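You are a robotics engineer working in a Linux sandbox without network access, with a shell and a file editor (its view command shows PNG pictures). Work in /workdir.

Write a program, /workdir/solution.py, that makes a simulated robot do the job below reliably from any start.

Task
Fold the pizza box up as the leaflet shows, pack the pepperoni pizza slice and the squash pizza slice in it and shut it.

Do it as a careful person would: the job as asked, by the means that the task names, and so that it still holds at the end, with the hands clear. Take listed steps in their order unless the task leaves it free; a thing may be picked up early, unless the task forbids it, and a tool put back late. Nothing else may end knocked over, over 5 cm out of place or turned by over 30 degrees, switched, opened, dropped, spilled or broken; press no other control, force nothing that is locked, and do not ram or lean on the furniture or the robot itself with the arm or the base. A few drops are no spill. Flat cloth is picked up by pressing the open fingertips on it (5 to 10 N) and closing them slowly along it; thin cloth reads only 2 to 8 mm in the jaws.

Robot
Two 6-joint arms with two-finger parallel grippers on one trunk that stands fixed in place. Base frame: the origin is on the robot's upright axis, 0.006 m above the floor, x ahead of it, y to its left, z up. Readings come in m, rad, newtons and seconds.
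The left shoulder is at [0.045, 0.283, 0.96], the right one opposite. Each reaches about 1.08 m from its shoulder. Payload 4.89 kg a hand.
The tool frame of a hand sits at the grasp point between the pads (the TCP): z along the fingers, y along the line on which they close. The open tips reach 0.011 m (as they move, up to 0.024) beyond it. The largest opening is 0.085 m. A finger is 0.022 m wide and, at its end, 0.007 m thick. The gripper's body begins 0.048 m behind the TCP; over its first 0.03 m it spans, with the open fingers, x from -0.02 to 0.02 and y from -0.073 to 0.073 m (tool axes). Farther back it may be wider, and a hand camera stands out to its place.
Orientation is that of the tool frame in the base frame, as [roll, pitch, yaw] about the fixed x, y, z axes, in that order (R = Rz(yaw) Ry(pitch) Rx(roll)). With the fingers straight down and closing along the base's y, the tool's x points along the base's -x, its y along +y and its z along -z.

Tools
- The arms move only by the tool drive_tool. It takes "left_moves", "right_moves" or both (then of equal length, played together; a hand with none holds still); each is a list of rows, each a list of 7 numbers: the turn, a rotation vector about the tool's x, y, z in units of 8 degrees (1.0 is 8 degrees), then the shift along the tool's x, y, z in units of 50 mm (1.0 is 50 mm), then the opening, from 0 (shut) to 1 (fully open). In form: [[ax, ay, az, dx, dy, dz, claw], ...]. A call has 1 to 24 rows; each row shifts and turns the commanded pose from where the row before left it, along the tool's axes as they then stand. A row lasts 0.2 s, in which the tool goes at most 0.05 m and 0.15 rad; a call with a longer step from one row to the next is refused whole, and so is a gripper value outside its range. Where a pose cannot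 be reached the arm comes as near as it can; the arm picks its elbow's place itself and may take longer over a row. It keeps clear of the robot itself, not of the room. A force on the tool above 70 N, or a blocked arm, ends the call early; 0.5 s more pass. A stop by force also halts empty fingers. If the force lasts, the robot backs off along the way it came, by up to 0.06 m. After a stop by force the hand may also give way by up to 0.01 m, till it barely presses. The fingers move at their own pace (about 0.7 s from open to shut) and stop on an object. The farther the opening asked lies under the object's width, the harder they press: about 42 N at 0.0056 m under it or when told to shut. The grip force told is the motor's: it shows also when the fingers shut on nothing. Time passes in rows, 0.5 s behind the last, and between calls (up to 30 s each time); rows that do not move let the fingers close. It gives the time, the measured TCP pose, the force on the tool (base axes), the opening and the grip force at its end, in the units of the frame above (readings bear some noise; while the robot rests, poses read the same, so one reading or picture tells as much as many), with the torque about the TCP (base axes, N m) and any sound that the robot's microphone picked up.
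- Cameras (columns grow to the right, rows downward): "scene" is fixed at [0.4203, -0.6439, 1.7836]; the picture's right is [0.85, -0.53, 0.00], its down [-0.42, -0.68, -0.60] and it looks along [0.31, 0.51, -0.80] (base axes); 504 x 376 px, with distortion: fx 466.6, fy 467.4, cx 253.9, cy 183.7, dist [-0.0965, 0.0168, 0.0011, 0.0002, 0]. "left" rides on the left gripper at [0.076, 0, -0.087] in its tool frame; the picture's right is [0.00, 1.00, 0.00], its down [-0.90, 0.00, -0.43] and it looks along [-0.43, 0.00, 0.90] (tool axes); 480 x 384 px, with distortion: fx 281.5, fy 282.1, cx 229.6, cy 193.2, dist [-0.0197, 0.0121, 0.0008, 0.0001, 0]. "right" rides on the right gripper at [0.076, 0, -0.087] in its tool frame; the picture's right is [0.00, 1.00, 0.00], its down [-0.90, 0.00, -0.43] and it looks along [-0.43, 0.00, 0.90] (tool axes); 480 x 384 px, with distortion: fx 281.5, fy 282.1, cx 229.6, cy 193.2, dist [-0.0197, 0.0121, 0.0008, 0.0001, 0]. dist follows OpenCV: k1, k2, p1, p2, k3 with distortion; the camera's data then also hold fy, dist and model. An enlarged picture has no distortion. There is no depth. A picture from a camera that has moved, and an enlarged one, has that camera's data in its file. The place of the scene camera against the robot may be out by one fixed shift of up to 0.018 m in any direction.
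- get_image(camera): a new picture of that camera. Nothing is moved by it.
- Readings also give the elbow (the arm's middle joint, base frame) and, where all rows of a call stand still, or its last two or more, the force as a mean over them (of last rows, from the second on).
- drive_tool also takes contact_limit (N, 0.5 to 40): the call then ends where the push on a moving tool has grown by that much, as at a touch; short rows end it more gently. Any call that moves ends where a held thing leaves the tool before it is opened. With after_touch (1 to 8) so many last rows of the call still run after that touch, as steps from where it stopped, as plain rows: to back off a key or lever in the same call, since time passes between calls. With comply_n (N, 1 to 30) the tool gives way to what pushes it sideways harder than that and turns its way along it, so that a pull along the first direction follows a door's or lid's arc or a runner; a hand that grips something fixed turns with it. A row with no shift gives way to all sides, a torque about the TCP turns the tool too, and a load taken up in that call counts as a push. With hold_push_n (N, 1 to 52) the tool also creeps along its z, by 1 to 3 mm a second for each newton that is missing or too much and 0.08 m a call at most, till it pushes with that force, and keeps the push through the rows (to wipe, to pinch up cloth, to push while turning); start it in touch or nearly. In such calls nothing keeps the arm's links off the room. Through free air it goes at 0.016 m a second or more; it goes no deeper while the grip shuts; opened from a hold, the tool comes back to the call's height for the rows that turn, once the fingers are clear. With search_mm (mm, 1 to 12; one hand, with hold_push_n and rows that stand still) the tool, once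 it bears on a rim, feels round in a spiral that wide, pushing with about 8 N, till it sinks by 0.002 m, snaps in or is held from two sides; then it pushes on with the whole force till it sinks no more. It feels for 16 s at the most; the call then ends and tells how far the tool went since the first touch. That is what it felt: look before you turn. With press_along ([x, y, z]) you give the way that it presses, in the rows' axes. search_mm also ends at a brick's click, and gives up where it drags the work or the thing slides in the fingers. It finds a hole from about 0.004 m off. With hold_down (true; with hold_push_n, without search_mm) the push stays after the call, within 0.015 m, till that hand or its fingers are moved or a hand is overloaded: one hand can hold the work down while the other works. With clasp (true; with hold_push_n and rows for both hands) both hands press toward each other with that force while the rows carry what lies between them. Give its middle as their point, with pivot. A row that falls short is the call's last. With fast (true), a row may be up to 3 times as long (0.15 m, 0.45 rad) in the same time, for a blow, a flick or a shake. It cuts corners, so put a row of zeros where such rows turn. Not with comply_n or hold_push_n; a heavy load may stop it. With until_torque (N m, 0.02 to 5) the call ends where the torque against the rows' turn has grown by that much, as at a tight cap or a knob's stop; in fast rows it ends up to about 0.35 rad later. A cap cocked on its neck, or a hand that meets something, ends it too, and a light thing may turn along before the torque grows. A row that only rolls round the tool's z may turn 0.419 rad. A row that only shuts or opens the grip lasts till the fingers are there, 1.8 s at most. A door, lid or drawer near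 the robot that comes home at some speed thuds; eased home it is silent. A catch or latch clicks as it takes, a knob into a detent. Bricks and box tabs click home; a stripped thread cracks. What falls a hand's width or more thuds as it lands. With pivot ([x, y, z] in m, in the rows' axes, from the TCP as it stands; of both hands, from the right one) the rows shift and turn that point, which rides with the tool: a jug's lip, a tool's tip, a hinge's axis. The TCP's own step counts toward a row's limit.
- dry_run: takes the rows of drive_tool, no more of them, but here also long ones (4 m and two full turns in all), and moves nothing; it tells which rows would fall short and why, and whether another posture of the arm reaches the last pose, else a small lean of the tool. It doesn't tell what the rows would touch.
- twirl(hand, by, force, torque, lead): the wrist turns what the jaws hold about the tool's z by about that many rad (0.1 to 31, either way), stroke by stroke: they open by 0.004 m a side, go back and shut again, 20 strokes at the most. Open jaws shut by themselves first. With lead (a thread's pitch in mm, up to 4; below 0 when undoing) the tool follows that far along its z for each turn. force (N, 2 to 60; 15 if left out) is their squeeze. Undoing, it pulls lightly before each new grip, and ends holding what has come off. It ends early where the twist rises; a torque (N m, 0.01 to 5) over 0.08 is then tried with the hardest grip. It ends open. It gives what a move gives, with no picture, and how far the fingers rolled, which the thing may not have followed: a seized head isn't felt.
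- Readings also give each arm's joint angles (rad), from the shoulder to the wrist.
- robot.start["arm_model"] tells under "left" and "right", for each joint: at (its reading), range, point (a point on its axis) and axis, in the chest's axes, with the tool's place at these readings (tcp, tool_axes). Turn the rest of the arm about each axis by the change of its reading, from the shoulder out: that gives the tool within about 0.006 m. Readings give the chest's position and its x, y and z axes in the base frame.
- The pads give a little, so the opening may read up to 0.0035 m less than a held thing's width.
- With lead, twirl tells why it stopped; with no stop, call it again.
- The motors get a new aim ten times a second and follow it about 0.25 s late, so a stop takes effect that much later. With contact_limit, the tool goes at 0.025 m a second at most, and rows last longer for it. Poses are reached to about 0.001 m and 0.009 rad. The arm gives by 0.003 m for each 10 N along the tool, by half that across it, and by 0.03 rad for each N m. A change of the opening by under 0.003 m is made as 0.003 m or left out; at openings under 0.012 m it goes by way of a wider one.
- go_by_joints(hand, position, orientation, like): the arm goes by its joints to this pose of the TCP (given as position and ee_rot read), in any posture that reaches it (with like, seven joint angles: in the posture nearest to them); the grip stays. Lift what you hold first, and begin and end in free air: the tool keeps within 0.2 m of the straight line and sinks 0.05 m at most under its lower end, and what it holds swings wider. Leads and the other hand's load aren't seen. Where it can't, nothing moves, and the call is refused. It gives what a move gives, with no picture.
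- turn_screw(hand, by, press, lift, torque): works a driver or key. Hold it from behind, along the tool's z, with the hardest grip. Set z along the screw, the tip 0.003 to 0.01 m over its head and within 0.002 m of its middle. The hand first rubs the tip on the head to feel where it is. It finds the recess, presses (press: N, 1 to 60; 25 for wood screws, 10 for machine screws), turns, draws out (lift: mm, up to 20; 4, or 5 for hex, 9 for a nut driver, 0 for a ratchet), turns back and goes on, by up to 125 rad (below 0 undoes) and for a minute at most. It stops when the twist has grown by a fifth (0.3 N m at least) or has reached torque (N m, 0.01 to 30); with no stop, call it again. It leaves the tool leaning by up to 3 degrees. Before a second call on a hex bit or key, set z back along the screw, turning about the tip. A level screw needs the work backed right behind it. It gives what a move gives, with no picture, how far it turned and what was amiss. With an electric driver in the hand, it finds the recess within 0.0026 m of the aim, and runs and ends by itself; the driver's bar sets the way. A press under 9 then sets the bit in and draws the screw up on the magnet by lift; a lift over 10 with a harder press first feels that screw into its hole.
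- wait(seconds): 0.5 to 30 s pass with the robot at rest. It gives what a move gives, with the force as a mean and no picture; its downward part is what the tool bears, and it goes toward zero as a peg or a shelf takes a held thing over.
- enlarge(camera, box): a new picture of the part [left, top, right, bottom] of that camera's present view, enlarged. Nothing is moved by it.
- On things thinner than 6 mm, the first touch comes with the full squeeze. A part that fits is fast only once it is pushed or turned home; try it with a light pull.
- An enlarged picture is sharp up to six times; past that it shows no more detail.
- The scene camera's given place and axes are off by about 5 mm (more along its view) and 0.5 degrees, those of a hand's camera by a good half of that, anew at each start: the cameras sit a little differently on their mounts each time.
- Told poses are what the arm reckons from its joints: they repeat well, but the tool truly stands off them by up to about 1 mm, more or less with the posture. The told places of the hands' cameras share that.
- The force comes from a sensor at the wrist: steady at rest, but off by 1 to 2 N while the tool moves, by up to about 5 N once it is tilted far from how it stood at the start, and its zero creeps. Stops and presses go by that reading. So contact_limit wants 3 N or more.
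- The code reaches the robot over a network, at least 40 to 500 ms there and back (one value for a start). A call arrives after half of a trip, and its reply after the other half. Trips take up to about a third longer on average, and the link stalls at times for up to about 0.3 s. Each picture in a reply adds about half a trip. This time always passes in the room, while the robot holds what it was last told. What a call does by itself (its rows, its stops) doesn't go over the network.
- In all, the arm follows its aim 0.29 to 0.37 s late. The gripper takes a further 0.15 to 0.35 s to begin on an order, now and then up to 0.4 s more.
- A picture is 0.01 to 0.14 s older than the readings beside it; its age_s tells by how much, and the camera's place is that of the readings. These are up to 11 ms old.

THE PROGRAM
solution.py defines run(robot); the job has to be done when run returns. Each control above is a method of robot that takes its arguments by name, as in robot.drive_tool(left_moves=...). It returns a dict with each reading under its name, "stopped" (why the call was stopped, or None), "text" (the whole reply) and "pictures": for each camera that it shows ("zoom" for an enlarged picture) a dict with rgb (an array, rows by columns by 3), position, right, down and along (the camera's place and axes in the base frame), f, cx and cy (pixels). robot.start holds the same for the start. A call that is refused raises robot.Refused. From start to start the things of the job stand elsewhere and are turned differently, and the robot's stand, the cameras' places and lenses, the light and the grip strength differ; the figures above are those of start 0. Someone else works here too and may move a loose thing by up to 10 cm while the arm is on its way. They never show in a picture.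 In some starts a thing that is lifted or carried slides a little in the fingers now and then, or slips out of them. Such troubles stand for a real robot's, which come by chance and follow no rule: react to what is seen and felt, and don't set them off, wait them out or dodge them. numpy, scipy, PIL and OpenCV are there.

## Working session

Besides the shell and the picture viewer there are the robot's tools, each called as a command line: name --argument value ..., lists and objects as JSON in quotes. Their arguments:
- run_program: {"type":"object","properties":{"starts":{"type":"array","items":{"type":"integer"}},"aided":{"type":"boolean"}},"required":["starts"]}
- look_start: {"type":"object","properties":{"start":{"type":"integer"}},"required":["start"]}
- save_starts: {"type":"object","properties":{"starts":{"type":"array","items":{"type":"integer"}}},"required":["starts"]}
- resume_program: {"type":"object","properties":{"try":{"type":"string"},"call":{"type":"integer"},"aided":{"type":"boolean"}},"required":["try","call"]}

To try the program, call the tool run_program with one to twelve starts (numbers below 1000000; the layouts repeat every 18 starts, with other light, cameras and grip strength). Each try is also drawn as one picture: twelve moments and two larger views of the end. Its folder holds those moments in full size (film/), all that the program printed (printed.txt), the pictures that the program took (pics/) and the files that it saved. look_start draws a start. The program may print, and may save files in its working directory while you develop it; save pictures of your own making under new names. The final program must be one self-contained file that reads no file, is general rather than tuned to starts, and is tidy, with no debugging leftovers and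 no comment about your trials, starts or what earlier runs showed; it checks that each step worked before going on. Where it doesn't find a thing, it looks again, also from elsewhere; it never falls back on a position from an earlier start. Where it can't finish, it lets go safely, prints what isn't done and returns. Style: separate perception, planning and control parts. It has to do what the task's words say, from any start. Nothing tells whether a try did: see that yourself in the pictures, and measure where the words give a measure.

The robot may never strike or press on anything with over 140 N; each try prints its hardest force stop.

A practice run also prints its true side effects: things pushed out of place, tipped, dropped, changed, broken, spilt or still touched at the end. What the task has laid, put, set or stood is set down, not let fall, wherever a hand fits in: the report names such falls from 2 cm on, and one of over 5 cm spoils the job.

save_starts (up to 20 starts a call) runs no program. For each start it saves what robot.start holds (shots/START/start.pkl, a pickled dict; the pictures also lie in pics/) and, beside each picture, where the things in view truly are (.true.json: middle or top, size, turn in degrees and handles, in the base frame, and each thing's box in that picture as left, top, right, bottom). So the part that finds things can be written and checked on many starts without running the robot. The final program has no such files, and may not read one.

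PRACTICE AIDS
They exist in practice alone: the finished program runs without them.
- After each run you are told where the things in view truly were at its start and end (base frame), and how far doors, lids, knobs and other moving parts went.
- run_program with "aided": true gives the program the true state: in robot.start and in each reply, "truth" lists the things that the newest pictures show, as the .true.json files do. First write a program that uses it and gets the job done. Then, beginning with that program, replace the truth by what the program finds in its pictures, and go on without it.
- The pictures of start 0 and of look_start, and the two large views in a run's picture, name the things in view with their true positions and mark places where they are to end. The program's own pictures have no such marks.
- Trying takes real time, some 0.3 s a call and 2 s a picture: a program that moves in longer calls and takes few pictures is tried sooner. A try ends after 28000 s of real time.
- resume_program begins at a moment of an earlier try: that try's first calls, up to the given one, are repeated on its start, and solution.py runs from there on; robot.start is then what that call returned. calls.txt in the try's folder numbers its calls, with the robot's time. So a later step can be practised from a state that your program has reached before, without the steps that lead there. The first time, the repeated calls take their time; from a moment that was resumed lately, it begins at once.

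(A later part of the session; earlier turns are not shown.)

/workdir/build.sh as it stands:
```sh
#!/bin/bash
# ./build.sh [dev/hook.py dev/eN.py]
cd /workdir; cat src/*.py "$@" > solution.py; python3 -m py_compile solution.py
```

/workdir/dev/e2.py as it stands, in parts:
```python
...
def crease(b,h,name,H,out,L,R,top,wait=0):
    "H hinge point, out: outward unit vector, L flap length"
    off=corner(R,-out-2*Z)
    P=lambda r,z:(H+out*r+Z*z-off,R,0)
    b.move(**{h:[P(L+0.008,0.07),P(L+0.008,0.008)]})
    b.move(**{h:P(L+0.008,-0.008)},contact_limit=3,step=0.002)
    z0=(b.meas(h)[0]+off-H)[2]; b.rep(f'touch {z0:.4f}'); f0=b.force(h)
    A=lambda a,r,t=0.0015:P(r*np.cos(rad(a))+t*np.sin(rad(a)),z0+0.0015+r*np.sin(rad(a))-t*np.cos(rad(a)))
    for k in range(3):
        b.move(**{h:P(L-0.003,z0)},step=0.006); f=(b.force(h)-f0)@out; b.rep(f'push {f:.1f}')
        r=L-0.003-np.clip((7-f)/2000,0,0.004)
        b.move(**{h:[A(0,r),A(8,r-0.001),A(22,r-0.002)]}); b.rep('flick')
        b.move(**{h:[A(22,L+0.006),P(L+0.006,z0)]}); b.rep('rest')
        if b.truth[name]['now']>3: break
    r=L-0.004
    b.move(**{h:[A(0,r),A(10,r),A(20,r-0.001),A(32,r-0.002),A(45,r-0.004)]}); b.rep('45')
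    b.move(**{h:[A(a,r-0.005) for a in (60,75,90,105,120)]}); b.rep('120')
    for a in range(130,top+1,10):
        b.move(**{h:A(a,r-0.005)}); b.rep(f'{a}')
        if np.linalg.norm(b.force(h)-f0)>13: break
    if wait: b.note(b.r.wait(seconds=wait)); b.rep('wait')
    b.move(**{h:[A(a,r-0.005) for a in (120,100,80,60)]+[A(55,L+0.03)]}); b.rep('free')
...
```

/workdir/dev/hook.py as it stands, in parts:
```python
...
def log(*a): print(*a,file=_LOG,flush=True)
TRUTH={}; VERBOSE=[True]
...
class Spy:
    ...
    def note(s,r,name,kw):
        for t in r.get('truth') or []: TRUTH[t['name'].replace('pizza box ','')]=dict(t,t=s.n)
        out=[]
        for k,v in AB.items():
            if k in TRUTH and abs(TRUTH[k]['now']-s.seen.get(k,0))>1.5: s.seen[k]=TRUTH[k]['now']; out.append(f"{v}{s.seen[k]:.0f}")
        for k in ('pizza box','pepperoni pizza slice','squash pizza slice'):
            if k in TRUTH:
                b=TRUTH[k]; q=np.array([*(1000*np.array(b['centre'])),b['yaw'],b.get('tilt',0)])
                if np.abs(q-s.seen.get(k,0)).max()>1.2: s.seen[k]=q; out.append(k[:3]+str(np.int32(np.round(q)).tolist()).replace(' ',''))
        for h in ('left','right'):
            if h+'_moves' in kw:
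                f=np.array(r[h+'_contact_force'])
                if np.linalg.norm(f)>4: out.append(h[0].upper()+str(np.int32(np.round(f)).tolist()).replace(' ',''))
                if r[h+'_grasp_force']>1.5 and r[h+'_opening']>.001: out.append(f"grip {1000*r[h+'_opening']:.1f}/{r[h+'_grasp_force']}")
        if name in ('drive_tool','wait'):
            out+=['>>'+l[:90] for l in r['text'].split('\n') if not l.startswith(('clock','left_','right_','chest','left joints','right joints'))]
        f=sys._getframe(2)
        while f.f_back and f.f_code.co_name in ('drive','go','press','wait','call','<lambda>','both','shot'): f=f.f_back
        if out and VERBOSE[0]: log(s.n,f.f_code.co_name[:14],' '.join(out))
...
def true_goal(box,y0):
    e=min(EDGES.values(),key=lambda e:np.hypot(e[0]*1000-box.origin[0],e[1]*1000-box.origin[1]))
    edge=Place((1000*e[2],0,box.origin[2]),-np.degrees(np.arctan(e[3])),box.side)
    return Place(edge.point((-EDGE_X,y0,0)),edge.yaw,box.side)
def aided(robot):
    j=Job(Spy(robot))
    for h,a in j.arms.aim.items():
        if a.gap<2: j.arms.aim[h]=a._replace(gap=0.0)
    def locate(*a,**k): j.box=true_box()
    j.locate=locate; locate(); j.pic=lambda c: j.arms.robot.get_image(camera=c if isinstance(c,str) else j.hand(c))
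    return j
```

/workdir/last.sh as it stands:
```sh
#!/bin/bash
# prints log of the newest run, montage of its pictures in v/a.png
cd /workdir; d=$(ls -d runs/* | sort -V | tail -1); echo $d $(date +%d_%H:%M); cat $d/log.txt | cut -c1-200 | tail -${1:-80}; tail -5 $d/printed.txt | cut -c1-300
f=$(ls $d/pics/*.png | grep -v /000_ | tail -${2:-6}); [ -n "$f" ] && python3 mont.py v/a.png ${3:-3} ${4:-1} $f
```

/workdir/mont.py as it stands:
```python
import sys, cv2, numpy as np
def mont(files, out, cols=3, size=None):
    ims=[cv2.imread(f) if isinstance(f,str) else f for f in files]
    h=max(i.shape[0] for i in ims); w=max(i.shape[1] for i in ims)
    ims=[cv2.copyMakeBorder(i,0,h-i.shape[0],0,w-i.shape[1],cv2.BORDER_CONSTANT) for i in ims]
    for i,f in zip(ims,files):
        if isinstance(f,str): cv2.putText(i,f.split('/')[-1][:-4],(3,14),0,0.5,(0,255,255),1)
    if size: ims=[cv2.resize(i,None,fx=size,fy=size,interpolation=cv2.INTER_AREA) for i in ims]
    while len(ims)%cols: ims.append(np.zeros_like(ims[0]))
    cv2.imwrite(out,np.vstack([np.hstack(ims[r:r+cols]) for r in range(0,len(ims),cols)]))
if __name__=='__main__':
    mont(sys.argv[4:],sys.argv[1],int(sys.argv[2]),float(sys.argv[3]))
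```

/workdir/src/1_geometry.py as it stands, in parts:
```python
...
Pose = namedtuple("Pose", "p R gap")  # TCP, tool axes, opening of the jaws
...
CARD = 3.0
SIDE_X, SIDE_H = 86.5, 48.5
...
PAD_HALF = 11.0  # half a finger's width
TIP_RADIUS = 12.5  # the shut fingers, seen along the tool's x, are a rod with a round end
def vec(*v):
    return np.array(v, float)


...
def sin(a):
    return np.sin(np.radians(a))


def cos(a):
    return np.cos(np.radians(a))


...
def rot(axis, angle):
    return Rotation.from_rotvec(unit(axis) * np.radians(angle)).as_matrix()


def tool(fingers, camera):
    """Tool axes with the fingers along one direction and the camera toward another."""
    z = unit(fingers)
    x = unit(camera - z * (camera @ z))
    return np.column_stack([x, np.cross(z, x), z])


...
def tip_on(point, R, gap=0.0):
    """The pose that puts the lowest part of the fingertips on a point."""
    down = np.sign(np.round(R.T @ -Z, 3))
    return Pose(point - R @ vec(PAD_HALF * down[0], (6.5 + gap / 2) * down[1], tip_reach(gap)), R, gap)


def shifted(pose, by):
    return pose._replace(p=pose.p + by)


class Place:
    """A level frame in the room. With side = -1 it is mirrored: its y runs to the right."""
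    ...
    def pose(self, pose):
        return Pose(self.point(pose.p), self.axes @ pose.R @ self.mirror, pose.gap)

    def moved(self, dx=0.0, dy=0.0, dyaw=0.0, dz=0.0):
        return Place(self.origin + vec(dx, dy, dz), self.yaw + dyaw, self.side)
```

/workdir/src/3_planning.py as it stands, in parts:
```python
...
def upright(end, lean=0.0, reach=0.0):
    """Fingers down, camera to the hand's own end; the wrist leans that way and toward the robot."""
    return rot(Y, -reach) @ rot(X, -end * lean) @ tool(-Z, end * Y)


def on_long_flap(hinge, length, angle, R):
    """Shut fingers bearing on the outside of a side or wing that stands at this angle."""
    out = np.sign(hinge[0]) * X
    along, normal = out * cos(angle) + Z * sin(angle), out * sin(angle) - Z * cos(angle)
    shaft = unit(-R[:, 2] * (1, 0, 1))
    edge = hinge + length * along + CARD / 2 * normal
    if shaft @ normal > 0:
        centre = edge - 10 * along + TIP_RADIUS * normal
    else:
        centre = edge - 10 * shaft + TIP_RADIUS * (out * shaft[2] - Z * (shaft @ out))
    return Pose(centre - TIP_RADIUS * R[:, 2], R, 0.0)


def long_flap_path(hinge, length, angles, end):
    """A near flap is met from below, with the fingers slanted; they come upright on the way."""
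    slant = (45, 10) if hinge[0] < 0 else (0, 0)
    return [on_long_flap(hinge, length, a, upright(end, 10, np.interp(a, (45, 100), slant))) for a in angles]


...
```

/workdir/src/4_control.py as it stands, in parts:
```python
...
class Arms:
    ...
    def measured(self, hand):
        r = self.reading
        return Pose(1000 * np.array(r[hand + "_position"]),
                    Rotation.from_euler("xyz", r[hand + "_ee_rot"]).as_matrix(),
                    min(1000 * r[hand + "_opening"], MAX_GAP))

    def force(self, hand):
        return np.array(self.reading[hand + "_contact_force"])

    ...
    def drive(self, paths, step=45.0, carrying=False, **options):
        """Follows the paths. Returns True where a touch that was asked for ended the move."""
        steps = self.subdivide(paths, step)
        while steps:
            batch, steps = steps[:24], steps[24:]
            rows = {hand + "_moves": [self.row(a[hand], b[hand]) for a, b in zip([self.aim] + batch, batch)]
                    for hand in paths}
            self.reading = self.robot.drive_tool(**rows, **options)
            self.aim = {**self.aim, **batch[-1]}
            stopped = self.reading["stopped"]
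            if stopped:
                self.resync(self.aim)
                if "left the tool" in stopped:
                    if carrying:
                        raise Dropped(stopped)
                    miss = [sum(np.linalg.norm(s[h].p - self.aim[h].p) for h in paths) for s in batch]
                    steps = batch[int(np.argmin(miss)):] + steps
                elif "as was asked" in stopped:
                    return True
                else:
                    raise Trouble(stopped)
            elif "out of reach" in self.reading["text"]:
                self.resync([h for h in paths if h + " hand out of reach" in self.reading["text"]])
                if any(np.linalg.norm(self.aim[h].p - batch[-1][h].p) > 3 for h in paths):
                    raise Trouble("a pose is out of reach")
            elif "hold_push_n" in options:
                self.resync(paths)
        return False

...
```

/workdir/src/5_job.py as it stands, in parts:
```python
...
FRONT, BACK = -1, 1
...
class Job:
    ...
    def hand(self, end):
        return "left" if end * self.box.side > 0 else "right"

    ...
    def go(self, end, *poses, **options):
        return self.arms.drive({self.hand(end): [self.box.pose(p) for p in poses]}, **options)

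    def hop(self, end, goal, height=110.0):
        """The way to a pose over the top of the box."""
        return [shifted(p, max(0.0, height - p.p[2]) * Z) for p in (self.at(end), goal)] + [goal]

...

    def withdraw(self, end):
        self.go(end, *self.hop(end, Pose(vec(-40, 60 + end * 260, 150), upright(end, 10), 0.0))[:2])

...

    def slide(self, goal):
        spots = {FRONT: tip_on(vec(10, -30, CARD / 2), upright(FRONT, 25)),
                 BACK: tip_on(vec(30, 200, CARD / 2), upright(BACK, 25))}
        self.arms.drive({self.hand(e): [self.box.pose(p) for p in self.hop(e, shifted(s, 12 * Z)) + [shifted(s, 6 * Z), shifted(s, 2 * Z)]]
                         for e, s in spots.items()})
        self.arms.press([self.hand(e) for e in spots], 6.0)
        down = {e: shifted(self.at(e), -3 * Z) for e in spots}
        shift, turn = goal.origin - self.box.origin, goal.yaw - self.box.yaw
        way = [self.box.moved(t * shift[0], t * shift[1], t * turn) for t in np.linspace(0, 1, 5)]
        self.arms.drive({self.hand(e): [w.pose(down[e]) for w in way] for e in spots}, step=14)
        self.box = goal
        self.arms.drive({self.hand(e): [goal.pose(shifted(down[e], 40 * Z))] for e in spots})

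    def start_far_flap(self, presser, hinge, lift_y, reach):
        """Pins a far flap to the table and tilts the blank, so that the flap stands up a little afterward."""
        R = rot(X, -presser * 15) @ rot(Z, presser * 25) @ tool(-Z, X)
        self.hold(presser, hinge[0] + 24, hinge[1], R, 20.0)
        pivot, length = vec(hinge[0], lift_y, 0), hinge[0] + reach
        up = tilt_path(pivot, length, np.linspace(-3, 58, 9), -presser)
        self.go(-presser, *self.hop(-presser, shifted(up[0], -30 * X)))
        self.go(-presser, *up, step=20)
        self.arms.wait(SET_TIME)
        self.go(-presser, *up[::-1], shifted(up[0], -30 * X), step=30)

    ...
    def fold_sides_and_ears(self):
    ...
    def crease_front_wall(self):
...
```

```bash
cd /workdir
python3 - <<'EOF'
s=open('src/5_job.py').read()
a=s.index("    def slide(self, goal):"); b=s.index("    def start_far_flap")
s=s[:a]+'''    def slide(self, goal, side=1):
        """Fingertips gliding on the table push the blank by its two far (or near) corners."""
        def both(poses, **options):
            self.arms.drive({self.hand(end): poses(end) for end in (FRONT, BACK)}, **options)

        start = self.box
        both(lambda end: [start.pose(p) for p in self.hop(end, shifted(pusher(side, end, 12), 14 * Z))])
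        shift, turn = goal.origin - start.origin, goal.yaw - start.yaw
        way = [start.moved(t * shift[0], t * shift[1], t * turn) for t in np.linspace(0, 1, 5)]
        both(lambda end: [start.pose(shifted(pusher(side, end, 12), z * Z)) for z in (6, 2, 0, 0)]
             + [place.pose(pusher(side, end)) for place in way], step=10)
        self.box = goal
        both(lambda end: [goal.pose(shifted(pusher(side, end, 6), z * Z)) for z in (1, 50)])

'''+s[b:]
open('src/5_job.py','w').write(s)
s=open('src/3_planning.py').read()
s=s.replace("def on_long_flap(",'''def pusher(side, end, clear=0.0):
    """A fingertip on the table, in the nook beside the inner wall or beside the lid's flap."""
    nook = vec(84.5, -156, 0) if end < 0 else vec(75.5, 322, 0)
    spot = nook * (side, 1, 1) + vec(side * clear, end * clear, -CARD)
    return tip_on(spot, rot(Y, -30 if side > 0 else 5) @ tool(-Z, -X))


def on_long_flap(''')
open('src/3_planning.py','w').write(s)
EOF
cat > dev/fake.py <<'EOF'
"""kinematic stand-in: joint margins and arm-arm clearance per step"""
import sys,glob,numpy as np
from scipy.spatial.transform import Rotation as Rot
def arm(h,p,R):
    m=np.array([1,1,1.]) if h=='right' else np.array([1,-1,1.]); B=np.array([60,-420,960.]); Z=np.array([0,0,1.])
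    z=R[:,2]*m; x=R[:,0]*m; y=R[:,1]*m; p=p*m; C=p-242*z-B
    q1=np.arctan2(C[1],C[0])-np.arcsin(min(1,134/np.hypot(C[0],C[1])))
    er=np.array([np.cos(q1),np.sin(q1),0]); el=np.array([-er[1],er[0],0])
    a5=np.cross(z,el); a5/=np.linalg.norm(a5); W=C-100*a5; d=np.hypot(W@er,W[2]); dd=min(d,816.8)
    q5=np.arccos(z@el); q6=np.arctan2(np.cross(-a5,x)@z,-a5@x)
    q3=np.pi-np.arccos((425**2+392**2-dd*dd)/(2*425*392)); q2=np.arctan2(W@er,W[2])-np.arccos((425**2+dd*dd-392**2)/(2*425*dd))
    q4=q2+q3+np.arctan2(a5[2],a5@er); E=425*(er*np.sin(q2)+Z*np.cos(q2))
    caps=[(B+E+7*el,B+W-127*el,45),(B+W-170*el,B+W,45),(B+W-60*a5,B+C,45),(B+C-60*z,p-120*z,42),(p-75*z-42*y,p-75*z+42*y,21),(p+12*z,p-40*z,13),(p-40*z,p-120*z,25),(p-105*z+40*x,p-100*z+80*x,22)]
    return dict(reach=816.8-d,q2=1.955-q2,q3=2.862-q3,q4=4.765-q4,q5=min(q5,np.pi-q5),q6=q6),[(a*m,b*m,r) for a,b,r in caps]
T=np.linspace(0,1,9)[:,None]
def balls(c): return np.vstack([a+(b-a)*T for a,b,r in c]),np.repeat([r for *_,r in c],len(T))
class Fake:
    class Refused(Exception): pass
    def __init__(s):
        R=np.diag([-1.,1,-1]); s.P={'left':[np.array([550,250,1050.]),R,.085],'right':[np.array([500,-400,1050.]),R,.085]}; s.t=0; s.n=0; s.M={}; s.q6={'left':0,'right':0}; s.start=s.read()
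    def read(s):
        r=dict(text='',stopped=None,clock=s.t,pictures={})
        for h,(p,R,o) in s.P.items(): r.update({h+'_position':p/1000,h+'_ee_rot':Rot.from_matrix(R).as_euler('xyz'),h+'_opening':o,h+'_contact_force':[0,0,0],h+'_grasp_force':0})
        return r
    def wait(s,seconds): s.t+=seconds; return s.read()
    def get_image(s,**k): return s.read()
    def drive_tool(s,**k):
        f=sys._getframe(1)
        while f.f_code.co_name in ('drive','go','press','both','<lambda>'): f=f.f_back
        tag=f.f_code.co_name; tag=f.f_back.f_code.co_name+'/'+tag if tag in('hold','withdraw') else tag
        mv={h:k[h+'_moves'] for h in s.P if h+'_moves' in k}; s.n+=1; s.t+=.9
        for i in range(len(next(iter(mv.values())))):
            s.t+=.2; cs={}
            for h,(p,R,o) in s.P.items():
                if h in mv:
                    r=np.array(mv[h][i]); assert np.linalg.norm(r[3:6])<=1 and np.radians(8)*np.linalg.norm(r[:3])<=.15
                    s.P[h]=[p+R@r[3:6]*50,R@Rot.from_rotvec(r[:3]*8,degrees=True).as_matrix(),r[6]*.085]
                q,cs[h]=arm(h,*s.P[h][:2]); s.q6[h]+=(q['q6']-s.q6[h]+np.pi)%(2*np.pi)-np.pi; q['q6']=3.054-abs(s.q6[h])
                if h in mv:
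                    for n,v in q.items(): s.M[tag,n]=min(s.M.get((tag,n),1e9),v)
            (a,ra),(b,rb)=balls(cs['left']),balls(cs['right'])
            s.M[tag,'gap']=min(s.M.get((tag,'gap'),1e9),(np.linalg.norm(a[:,None]-b,axis=2)-ra[:,None]-rb).min())
        r=s.read()
        if 'contact_limit' in k: r['stopped']='as was asked'
        return r
    def report(s):
        L=dict(reach=15,q2=.08,q3=.08,q4=.08,q5=.3,q6=.08,gap=15)
        return f'{s.t:.0f}s '+' '.join(f'{t}:{n}={v:.2g}' for (t,n),v in s.M.items() if v<L[n])
def source():
    g={}; exec(''.join(open(f).read() for f in sorted(glob.glob('/workdir/src/*.py'))),g); return g
EOF
cat > /tmp/f.py <<'EOF'
import sys; sys.path.insert(0,'dev')
from fake import *
globals().update(source())
for e,y,yaw in ((550,-130,0),(565,20,6),(565,100,6),(578,-165,-3),(578,-60,-3),(712,-30,0),(712,20,0),(655,129,6),(655,-20,6),(658,-147,-6),(658,-30,-6)):
    f=Fake(); j=Job(f); j.locate=lambda *a:0; g=Place((e+42,y,740),yaw); j.box=g.moved(90,0,20)
    j.slide(g); j.fold_sides_and_ears(); j.crease_front_wall(); print(e,y,yaw,f.report())
EOF
python3 /tmp/f.py
```

```text
550 -130 0 154s 
565 20 6 154s 
565 100 6 155s 
578 -165 -3 154s 
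578 -60 -3 154s 
712 -30 0 155s fold_long_flap:reach=-17
712 20 0 155s fold_long_flap:reach=1.3
655 129 6 155s 
655 -20 6 154s 
658 -147 -6 154s fold_long_flap:reach=-39 fold_ear:reach=0.4
658 -30 -6 154s 
```

```bash
cd /workdir && python3 - <<'EOF'
s=open('src/3_planning.py').read()
s=s.replace("    return Pose(centre - TIP_RADIUS * R[:, 2], R, 0.0)","    return Pose(centre + PAD_HALF * abs(R[:, 0] @ shaft) * shaft - TIP_RADIUS * R[:, 2], R, 0.0)")
s=s.replace("upright(end, 10, np.interp","upright(end, 20, np.interp")
open('src/3_planning.py','w').write(s)
EOF
python3 /tmp/f.py
cat > dev/e8.py <<'EOF'
def run(robot):
    j=aided(robot)
    g=true_goal(j.box,0); g=true_goal(j.box,-130 if j.box.side<0 else max(min(j.box.origin[1],30),-130+(g.origin[0]-592)*.8)); log('goal',g.origin,g.yaw)
    j.slide(g); j.locate(); log(j.box.origin,j.box.yaw)
    j.fold_sides_and_ears(); j.pic('scene')
    j.crease_front_wall(); j.pic(FRONT)
EOF
./build.sh dev/hook.py dev/e8.py
```

```text
550 -130 0 155s 
565 20 6 155s 
565 100 6 155s 
578 -165 -3 154s 
578 -60 -3 155s 
712 -30 0 155s fold_long_flap:reach=0.7
712 20 0 155s 
655 129 6 155s 
655 -20 6 155s 
658 -147 -6 154s fold_long_flap:reach=-19
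658 -30 -6 154s 
```

run_program --starts '[1]' --aided true

```text
start 1: the program ran to its end; ended at 161 s after 57 calls; force stops 0; side effects: pizza box is still touched; picture: runs/022_start1/film.png
truly, at the start (base frame, m): pizza box middle [0.854, -0.034, 0.749], turned 30.0 degrees; pepperoni pizza slice middle [0.896, -0.441, 0.767], turned -7.0 degrees; pizza box inside top [0.853, -0.033, 0.75], turned 30.0 degrees; squash pizza slice middle [0.915, -0.342, 0.767], turned -14.0 degrees; pizza box left lid wing middle [0.651, 0.114, 0.749], turned to 0.0 degrees (shut 90.0, open 0.0); pizza box left back ear middle [0.7, 0.01, 0.749], turned to 0.0 degrees (shut 90.0, open 0.0); pizza box lid middle [0.74, 0.161, 0.749], turned to -0.0 degrees (shut 90.0, open 0.0); pizza box lid flap middle [0.687, 0.253, 0.749], turned to 0.0 degrees (shut 90.0, open 0.0); pizza box back wall middle [0.796, 0.066, 0.749], turned to -0.0 degrees (shut 90.0, open 0.0); pizza box left side middle [0.758, -0.09, 0.749], turned to 0.0 degrees (shut 90.0, open 0.0); pizza box right lid wing middle [0.826, 0.215, 0.749], turned to 0.0 degrees (shut 90.0, open 0.0)
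truly, at the end (base frame, m): pizza box middle [0.738, -0.021, 0.749], turned 7.0 degrees; pepperoni pizza slice middle [0.896, -0.441, 0.767], turned -7.0 degrees; pizza box inside top [0.738, -0.02, 0.75], turned 7.0 degrees; squash pizza slice middle [0.915, -0.342, 0.767], turned -14.0 degrees; pizza box inner wall middle [0.754, -0.158, 0.803], turned to 0.4 degrees (shut 90.0, open 0.0); pizza box wall top middle [0.754, -0.154, 0.776], turned to 51.7 degrees (shut 90.0, open 0.0); pizza box right side middle [0.83, -0.011, 0.772], turned to 76.7 degrees (shut 90.0, open 0.0); pizza box left side middle [0.647, -0.032, 0.772], turned to 78.5 degrees (shut 90.0, open 0.0); pizza box front wall middle [0.751, -0.133, 0.761], turned to 30.0 degrees (shut 90.0, open 0.0); pizza box left front ear middle [0.687, -0.121, 0.778], turned to 81.7 degrees (shut 90.0, open 0.0); pizza box right front ear middle [0.813, -0.107, 0.779], turned to 78.9 degrees (shut 90.0, open 0.0); pizza box right back ear middle [0.793, 0.073, 0.778], turned to 91.0 degrees (shut 90.0, open 0.0); pizza box left back ear middle [0.663, 0.06, 0.778], turned to 87.2 degrees (shut 90.0, open 0.0); pizza box back wall middle [0.724, 0.094, 0.75], turned to 2.1 degrees (shut 90.0, open 0.0); pizza box lid middle [0.711, 0.203, 0.752], turned to -1.1 degrees (shut 90.0, open 0.0); pizza box right lid wing middle [0.811, 0.218, 0.752], turned to 1.4 degrees (shut 90.0, open 0.0)
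truly, parts that move: pizza box left lid wing turns from 90 (shut) to 0 (open) degrees: 0 at the start, 0 to 0 on the way, -0 at the end; pizza box left back ear turns from 90 (shut) to 0 (open) degrees: 0 at the start, -8.4 to 151.1 on the way, 87.2 at the end; pizza box lid turns from 90 (shut) to 0 (open) degrees: -0 at the start, -1.4 to -0 on the way, -1.1 at the end; pizza box lid flap turns from 90 (shut) to 0 (open) degrees: 0 at the start, 0 to 0 on the way, 0 at the end; pizza box back wall turns from 90 (shut) to 0 (open) degrees: -0 at the start, -0 to 19.6 on the way, 2.1 at the end; pizza box left side turns from 90 (shut) to 0 (open) degrees: 0 at the start, 0 to 138.6 on the way, 78.5 at the end; pizza box right lid wing turns from 90 (shut) to 0 (open) degrees: 0 at the start, 0 to 4.8 on the way, 1.4 at the end; pizza box right front ear turns from 90 (shut) to 0 (open) degrees: -0 at the start, -6.2 to 137.5 on the way, 78.9 at the end
```

```bash
cd /workdir && ./last.sh 80 2 2 0.8
```

```text
runs/022_start1 03_23:05
0 aided piz[854,-34,749,30,0] pep[896,-441,767,-7,0] squ[915,-342,767,-14,0]
goal [754.   -0.4 748.7] -0.0
2 slide piz[744,-21,749,8,0] L[-3,-2,6]
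3 slide piz[738,-19,749,6,0] L[-3,-2,5]
4 slide piz[740,-21,749,6,0]
[739.9 -21.1 748.7] 6.259998055137487
7 hold R[0,-2,19]
9 start_far_flap LS7 RS50 BW19 RW5 piz[778,-17,825,6,56] L[-1,-5,-3]
11 start_far_flap LS1 RS16 FW2 BW6 RW2 piz[743,-21,773,6,16]
12 hold RS20 FW0 piz[739,-21,749,6,0]
15 fold_long_flap LS138 LF-5 LB-5 BW3 piz[741,-21,749,6,0] L[-10,-2,2]
16 fold_long_flap LF-8 LB-8
17 fold_long_flap LS80 LF-1 LB-2
19 fold_long_flap RS137 RF-4 RB-4 piz[738,-22,749,7,0] L[8,-1,2]
20 fold_long_flap RF-6 RB-6
21 fold_long_flap RS79 RF-1 RB-1
23 fold_ear RS71 RB156
25 fold_ear RB91
27 fold_ear LS75 LB151
29 fold_ear LB87
32 hold L[1,-2,18]
34 fold_ear RS79 RF138
36 fold_ear RS77 RF79
38 fold_ear LS78 LF142
40 fold_ear LS76 LF82
42 stand_sides RS79
44 stand_sides LS80
47 crease_front_w RS77 LF87 RF87 FW80 R[0,-4,1]
49 crease_front_w LF82 RF79 FW43
51 crease_front_w FW40 WT5 IW2 grip 3.3/19.1
52 crease_front_w FW8 WT91 IW4 R[-5,-6,7] grip 3.3/19.5
54 crease_front_w FW36 WT55 IW0 R[-3,-9,5] grip 3.3/19.0
55 crease_front_w FW30 WT52
```

```bash
cd /workdir
cat > dev/e9.py <<'EOF'
def run(robot):
    j=aided(robot); H=vec(-SIDE_X,30,0)
    j.go(BACK,*long_flap_path(H,SIDE_H,(80,100,120,135,148),BACK),step=14)
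    for a in (154,160,166,172,178,184):
        j.go(BACK,*long_flap_path(H,SIDE_H,(a,a,a),BACK))
        if np.linalg.norm(j.arms.force('left'))>30 or TRUTH['left side']['now']>156: break
    j.arms.wait(4); j.pic(FRONT)
    j.go(BACK,*long_flap_path(H,SIDE_H,(150,130,110,90,70),BACK),step=14); j.pic(FRONT)
EOF
./build.sh dev/hook.py dev/e9.py
```

```text
(no output)
```

resume_program --try "022_start1" --call 17 --aided true

```text
start 1: the program ran to its end; ended at 71 s after 9 calls; force stops 0; side effects: pizza box is still touched; picture: runs/023_start1/film.png
truly, at the start (base frame, m): pizza box middle [0.854, -0.034, 0.749], turned 30.0 degrees; pepperoni pizza slice middle [0.896, -0.441, 0.767], turned -7.0 degrees; pizza box inside top [0.853, -0.033, 0.75], turned 30.0 degrees; squash pizza slice middle [0.915, -0.342, 0.767], turned -14.0 degrees; pizza box left lid wing middle [0.651, 0.114, 0.749], turned to 0.0 degrees (shut 90.0, open 0.0); pizza box left back ear middle [0.7, 0.01, 0.749], turned to 0.0 degrees (shut 90.0, open 0.0); pizza box lid middle [0.74, 0.161, 0.749], turned to -0.0 degrees (shut 90.0, open 0.0); pizza box lid flap middle [0.687, 0.253, 0.749], turned to 0.0 degrees (shut 90.0, open 0.0); pizza box back wall middle [0.796, 0.066, 0.749], turned to -0.0 degrees (shut 90.0, open 0.0); pizza box left side middle [0.758, -0.09, 0.749], turned to 0.0 degrees (shut 90.0, open 0.0); pizza box right lid wing middle [0.826, 0.215, 0.749], turned to 0.0 degrees (shut 90.0, open 0.0)
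truly, at the end (base frame, m): pizza box middle [0.745, -0.023, 0.749], turned 3.0 degrees; pepperoni pizza slice middle [0.896, -0.441, 0.767], turned -7.0 degrees; pizza box inside top [0.745, -0.021, 0.75], turned 3.0 degrees; squash pizza slice middle [0.915, -0.342, 0.767], turned -14.0 degrees; pizza box left side middle [0.66, -0.028, 0.773], turned to 94.4 degrees (shut 90.0, open 0.0); pizza box left back ear middle [0.637, 0.08, 0.774], turned to -40.7 degrees (shut 90.0, open 0.0); pizza box front wall middle [0.751, -0.138, 0.749], turned to 0.2 degrees (shut 90.0, open 0.0); pizza box right side middle [0.854, -0.017, 0.757], turned to 20.4 degrees (shut 90.0, open 0.0); pizza box wall top middle [0.753, -0.166, 0.749], turned to -0.1 degrees (shut 90.0, open 0.0); pizza box left front ear middle [0.647, -0.139, 0.774], turned to -40.6 degrees (shut 90.0, open 0.0); pizza box back wall middle [0.738, 0.093, 0.75], turned to 2.4 degrees (shut 90.0, open 0.0); pizza box right front ear middle [0.86, -0.134, 0.757], turned to 0.0 degrees (shut 90.0, open 0.0); pizza box inner wall middle [0.754, -0.193, 0.749], turned to -0.0 degrees (shut 90.0, open 0.0); pizza box right back ear middle [0.847, 0.098, 0.757], turned to 0.9 degrees (shut 90.0, open 0.0); pizza box left lid wing middle [0.631, 0.2, 0.752], turned to -0.0 degrees (shut 90.0, open 0.0); pizza box lid middle [0.732, 0.203, 0.752], turned to -1.4 degrees (shut 90.0, open 0.0)
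truly, parts that move: pizza box left lid wing turns from 90 (shut) to 0 (open) degrees: 0 at the start, 0 to 0 on the way, -0 at the end; pizza box left back ear turns from 90 (shut) to 0 (open) degrees: 0 at the start, -74.3 to 0 on the way, -40.7 at the end; pizza box lid turns from 90 (shut) to 0 (open) degrees: -0 at the start, -1.4 to -0 on the way, -1.4 at the end; pizza box lid flap turns from 90 (shut) to 0 (open) degrees: 0 at the start, 0 to 0 on the way, 0 at the end; pizza box back wall turns from 90 (shut) to 0 (open) degrees: -0 at the start, -0 to 19.6 on the way, 2.4 at the end; pizza box left side turns from 90 (shut) to 0 (open) degrees: 0 at the start, 0 to 159.5 on the way, 94.4 at the end; pizza box right lid wing turns from 90 (shut) to 0 (open) degrees: 0 at the start, 0 to 4.8 on the way, 1.7 at the end; pizza box right front ear turns from 90 (shut) to 0 (open) degrees: -0 at the start, -0 to 0.1 on the way, 0 at the end
```

```bash
cd /workdir && ./last.sh 80 2 2 0.8
```

```text
runs/023_start1 03_23:08
0 aided LS80 RS20 BW2 piz[741,-22,749,6,0] pep[896,-441,767,-7,0] squ[915,-342,767,-14,0]
1 run LS139 LF-8 LB-8 L[-11,-1,3]
2 run LS144 LF-20 LB-20 piz[743,-22,749,5,0] L[-12,-1,5]
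3 run LS147 LF-28 LB-28 L[-13,0,8]
4 run LS152 LF-46 LB-46 piz[745,-23,749,3,0] L[-13,1,9]
5 run LS159 LF-73 LB-73 L[-12,-1,10]
8 run LS94 LF-41 LB-41
```

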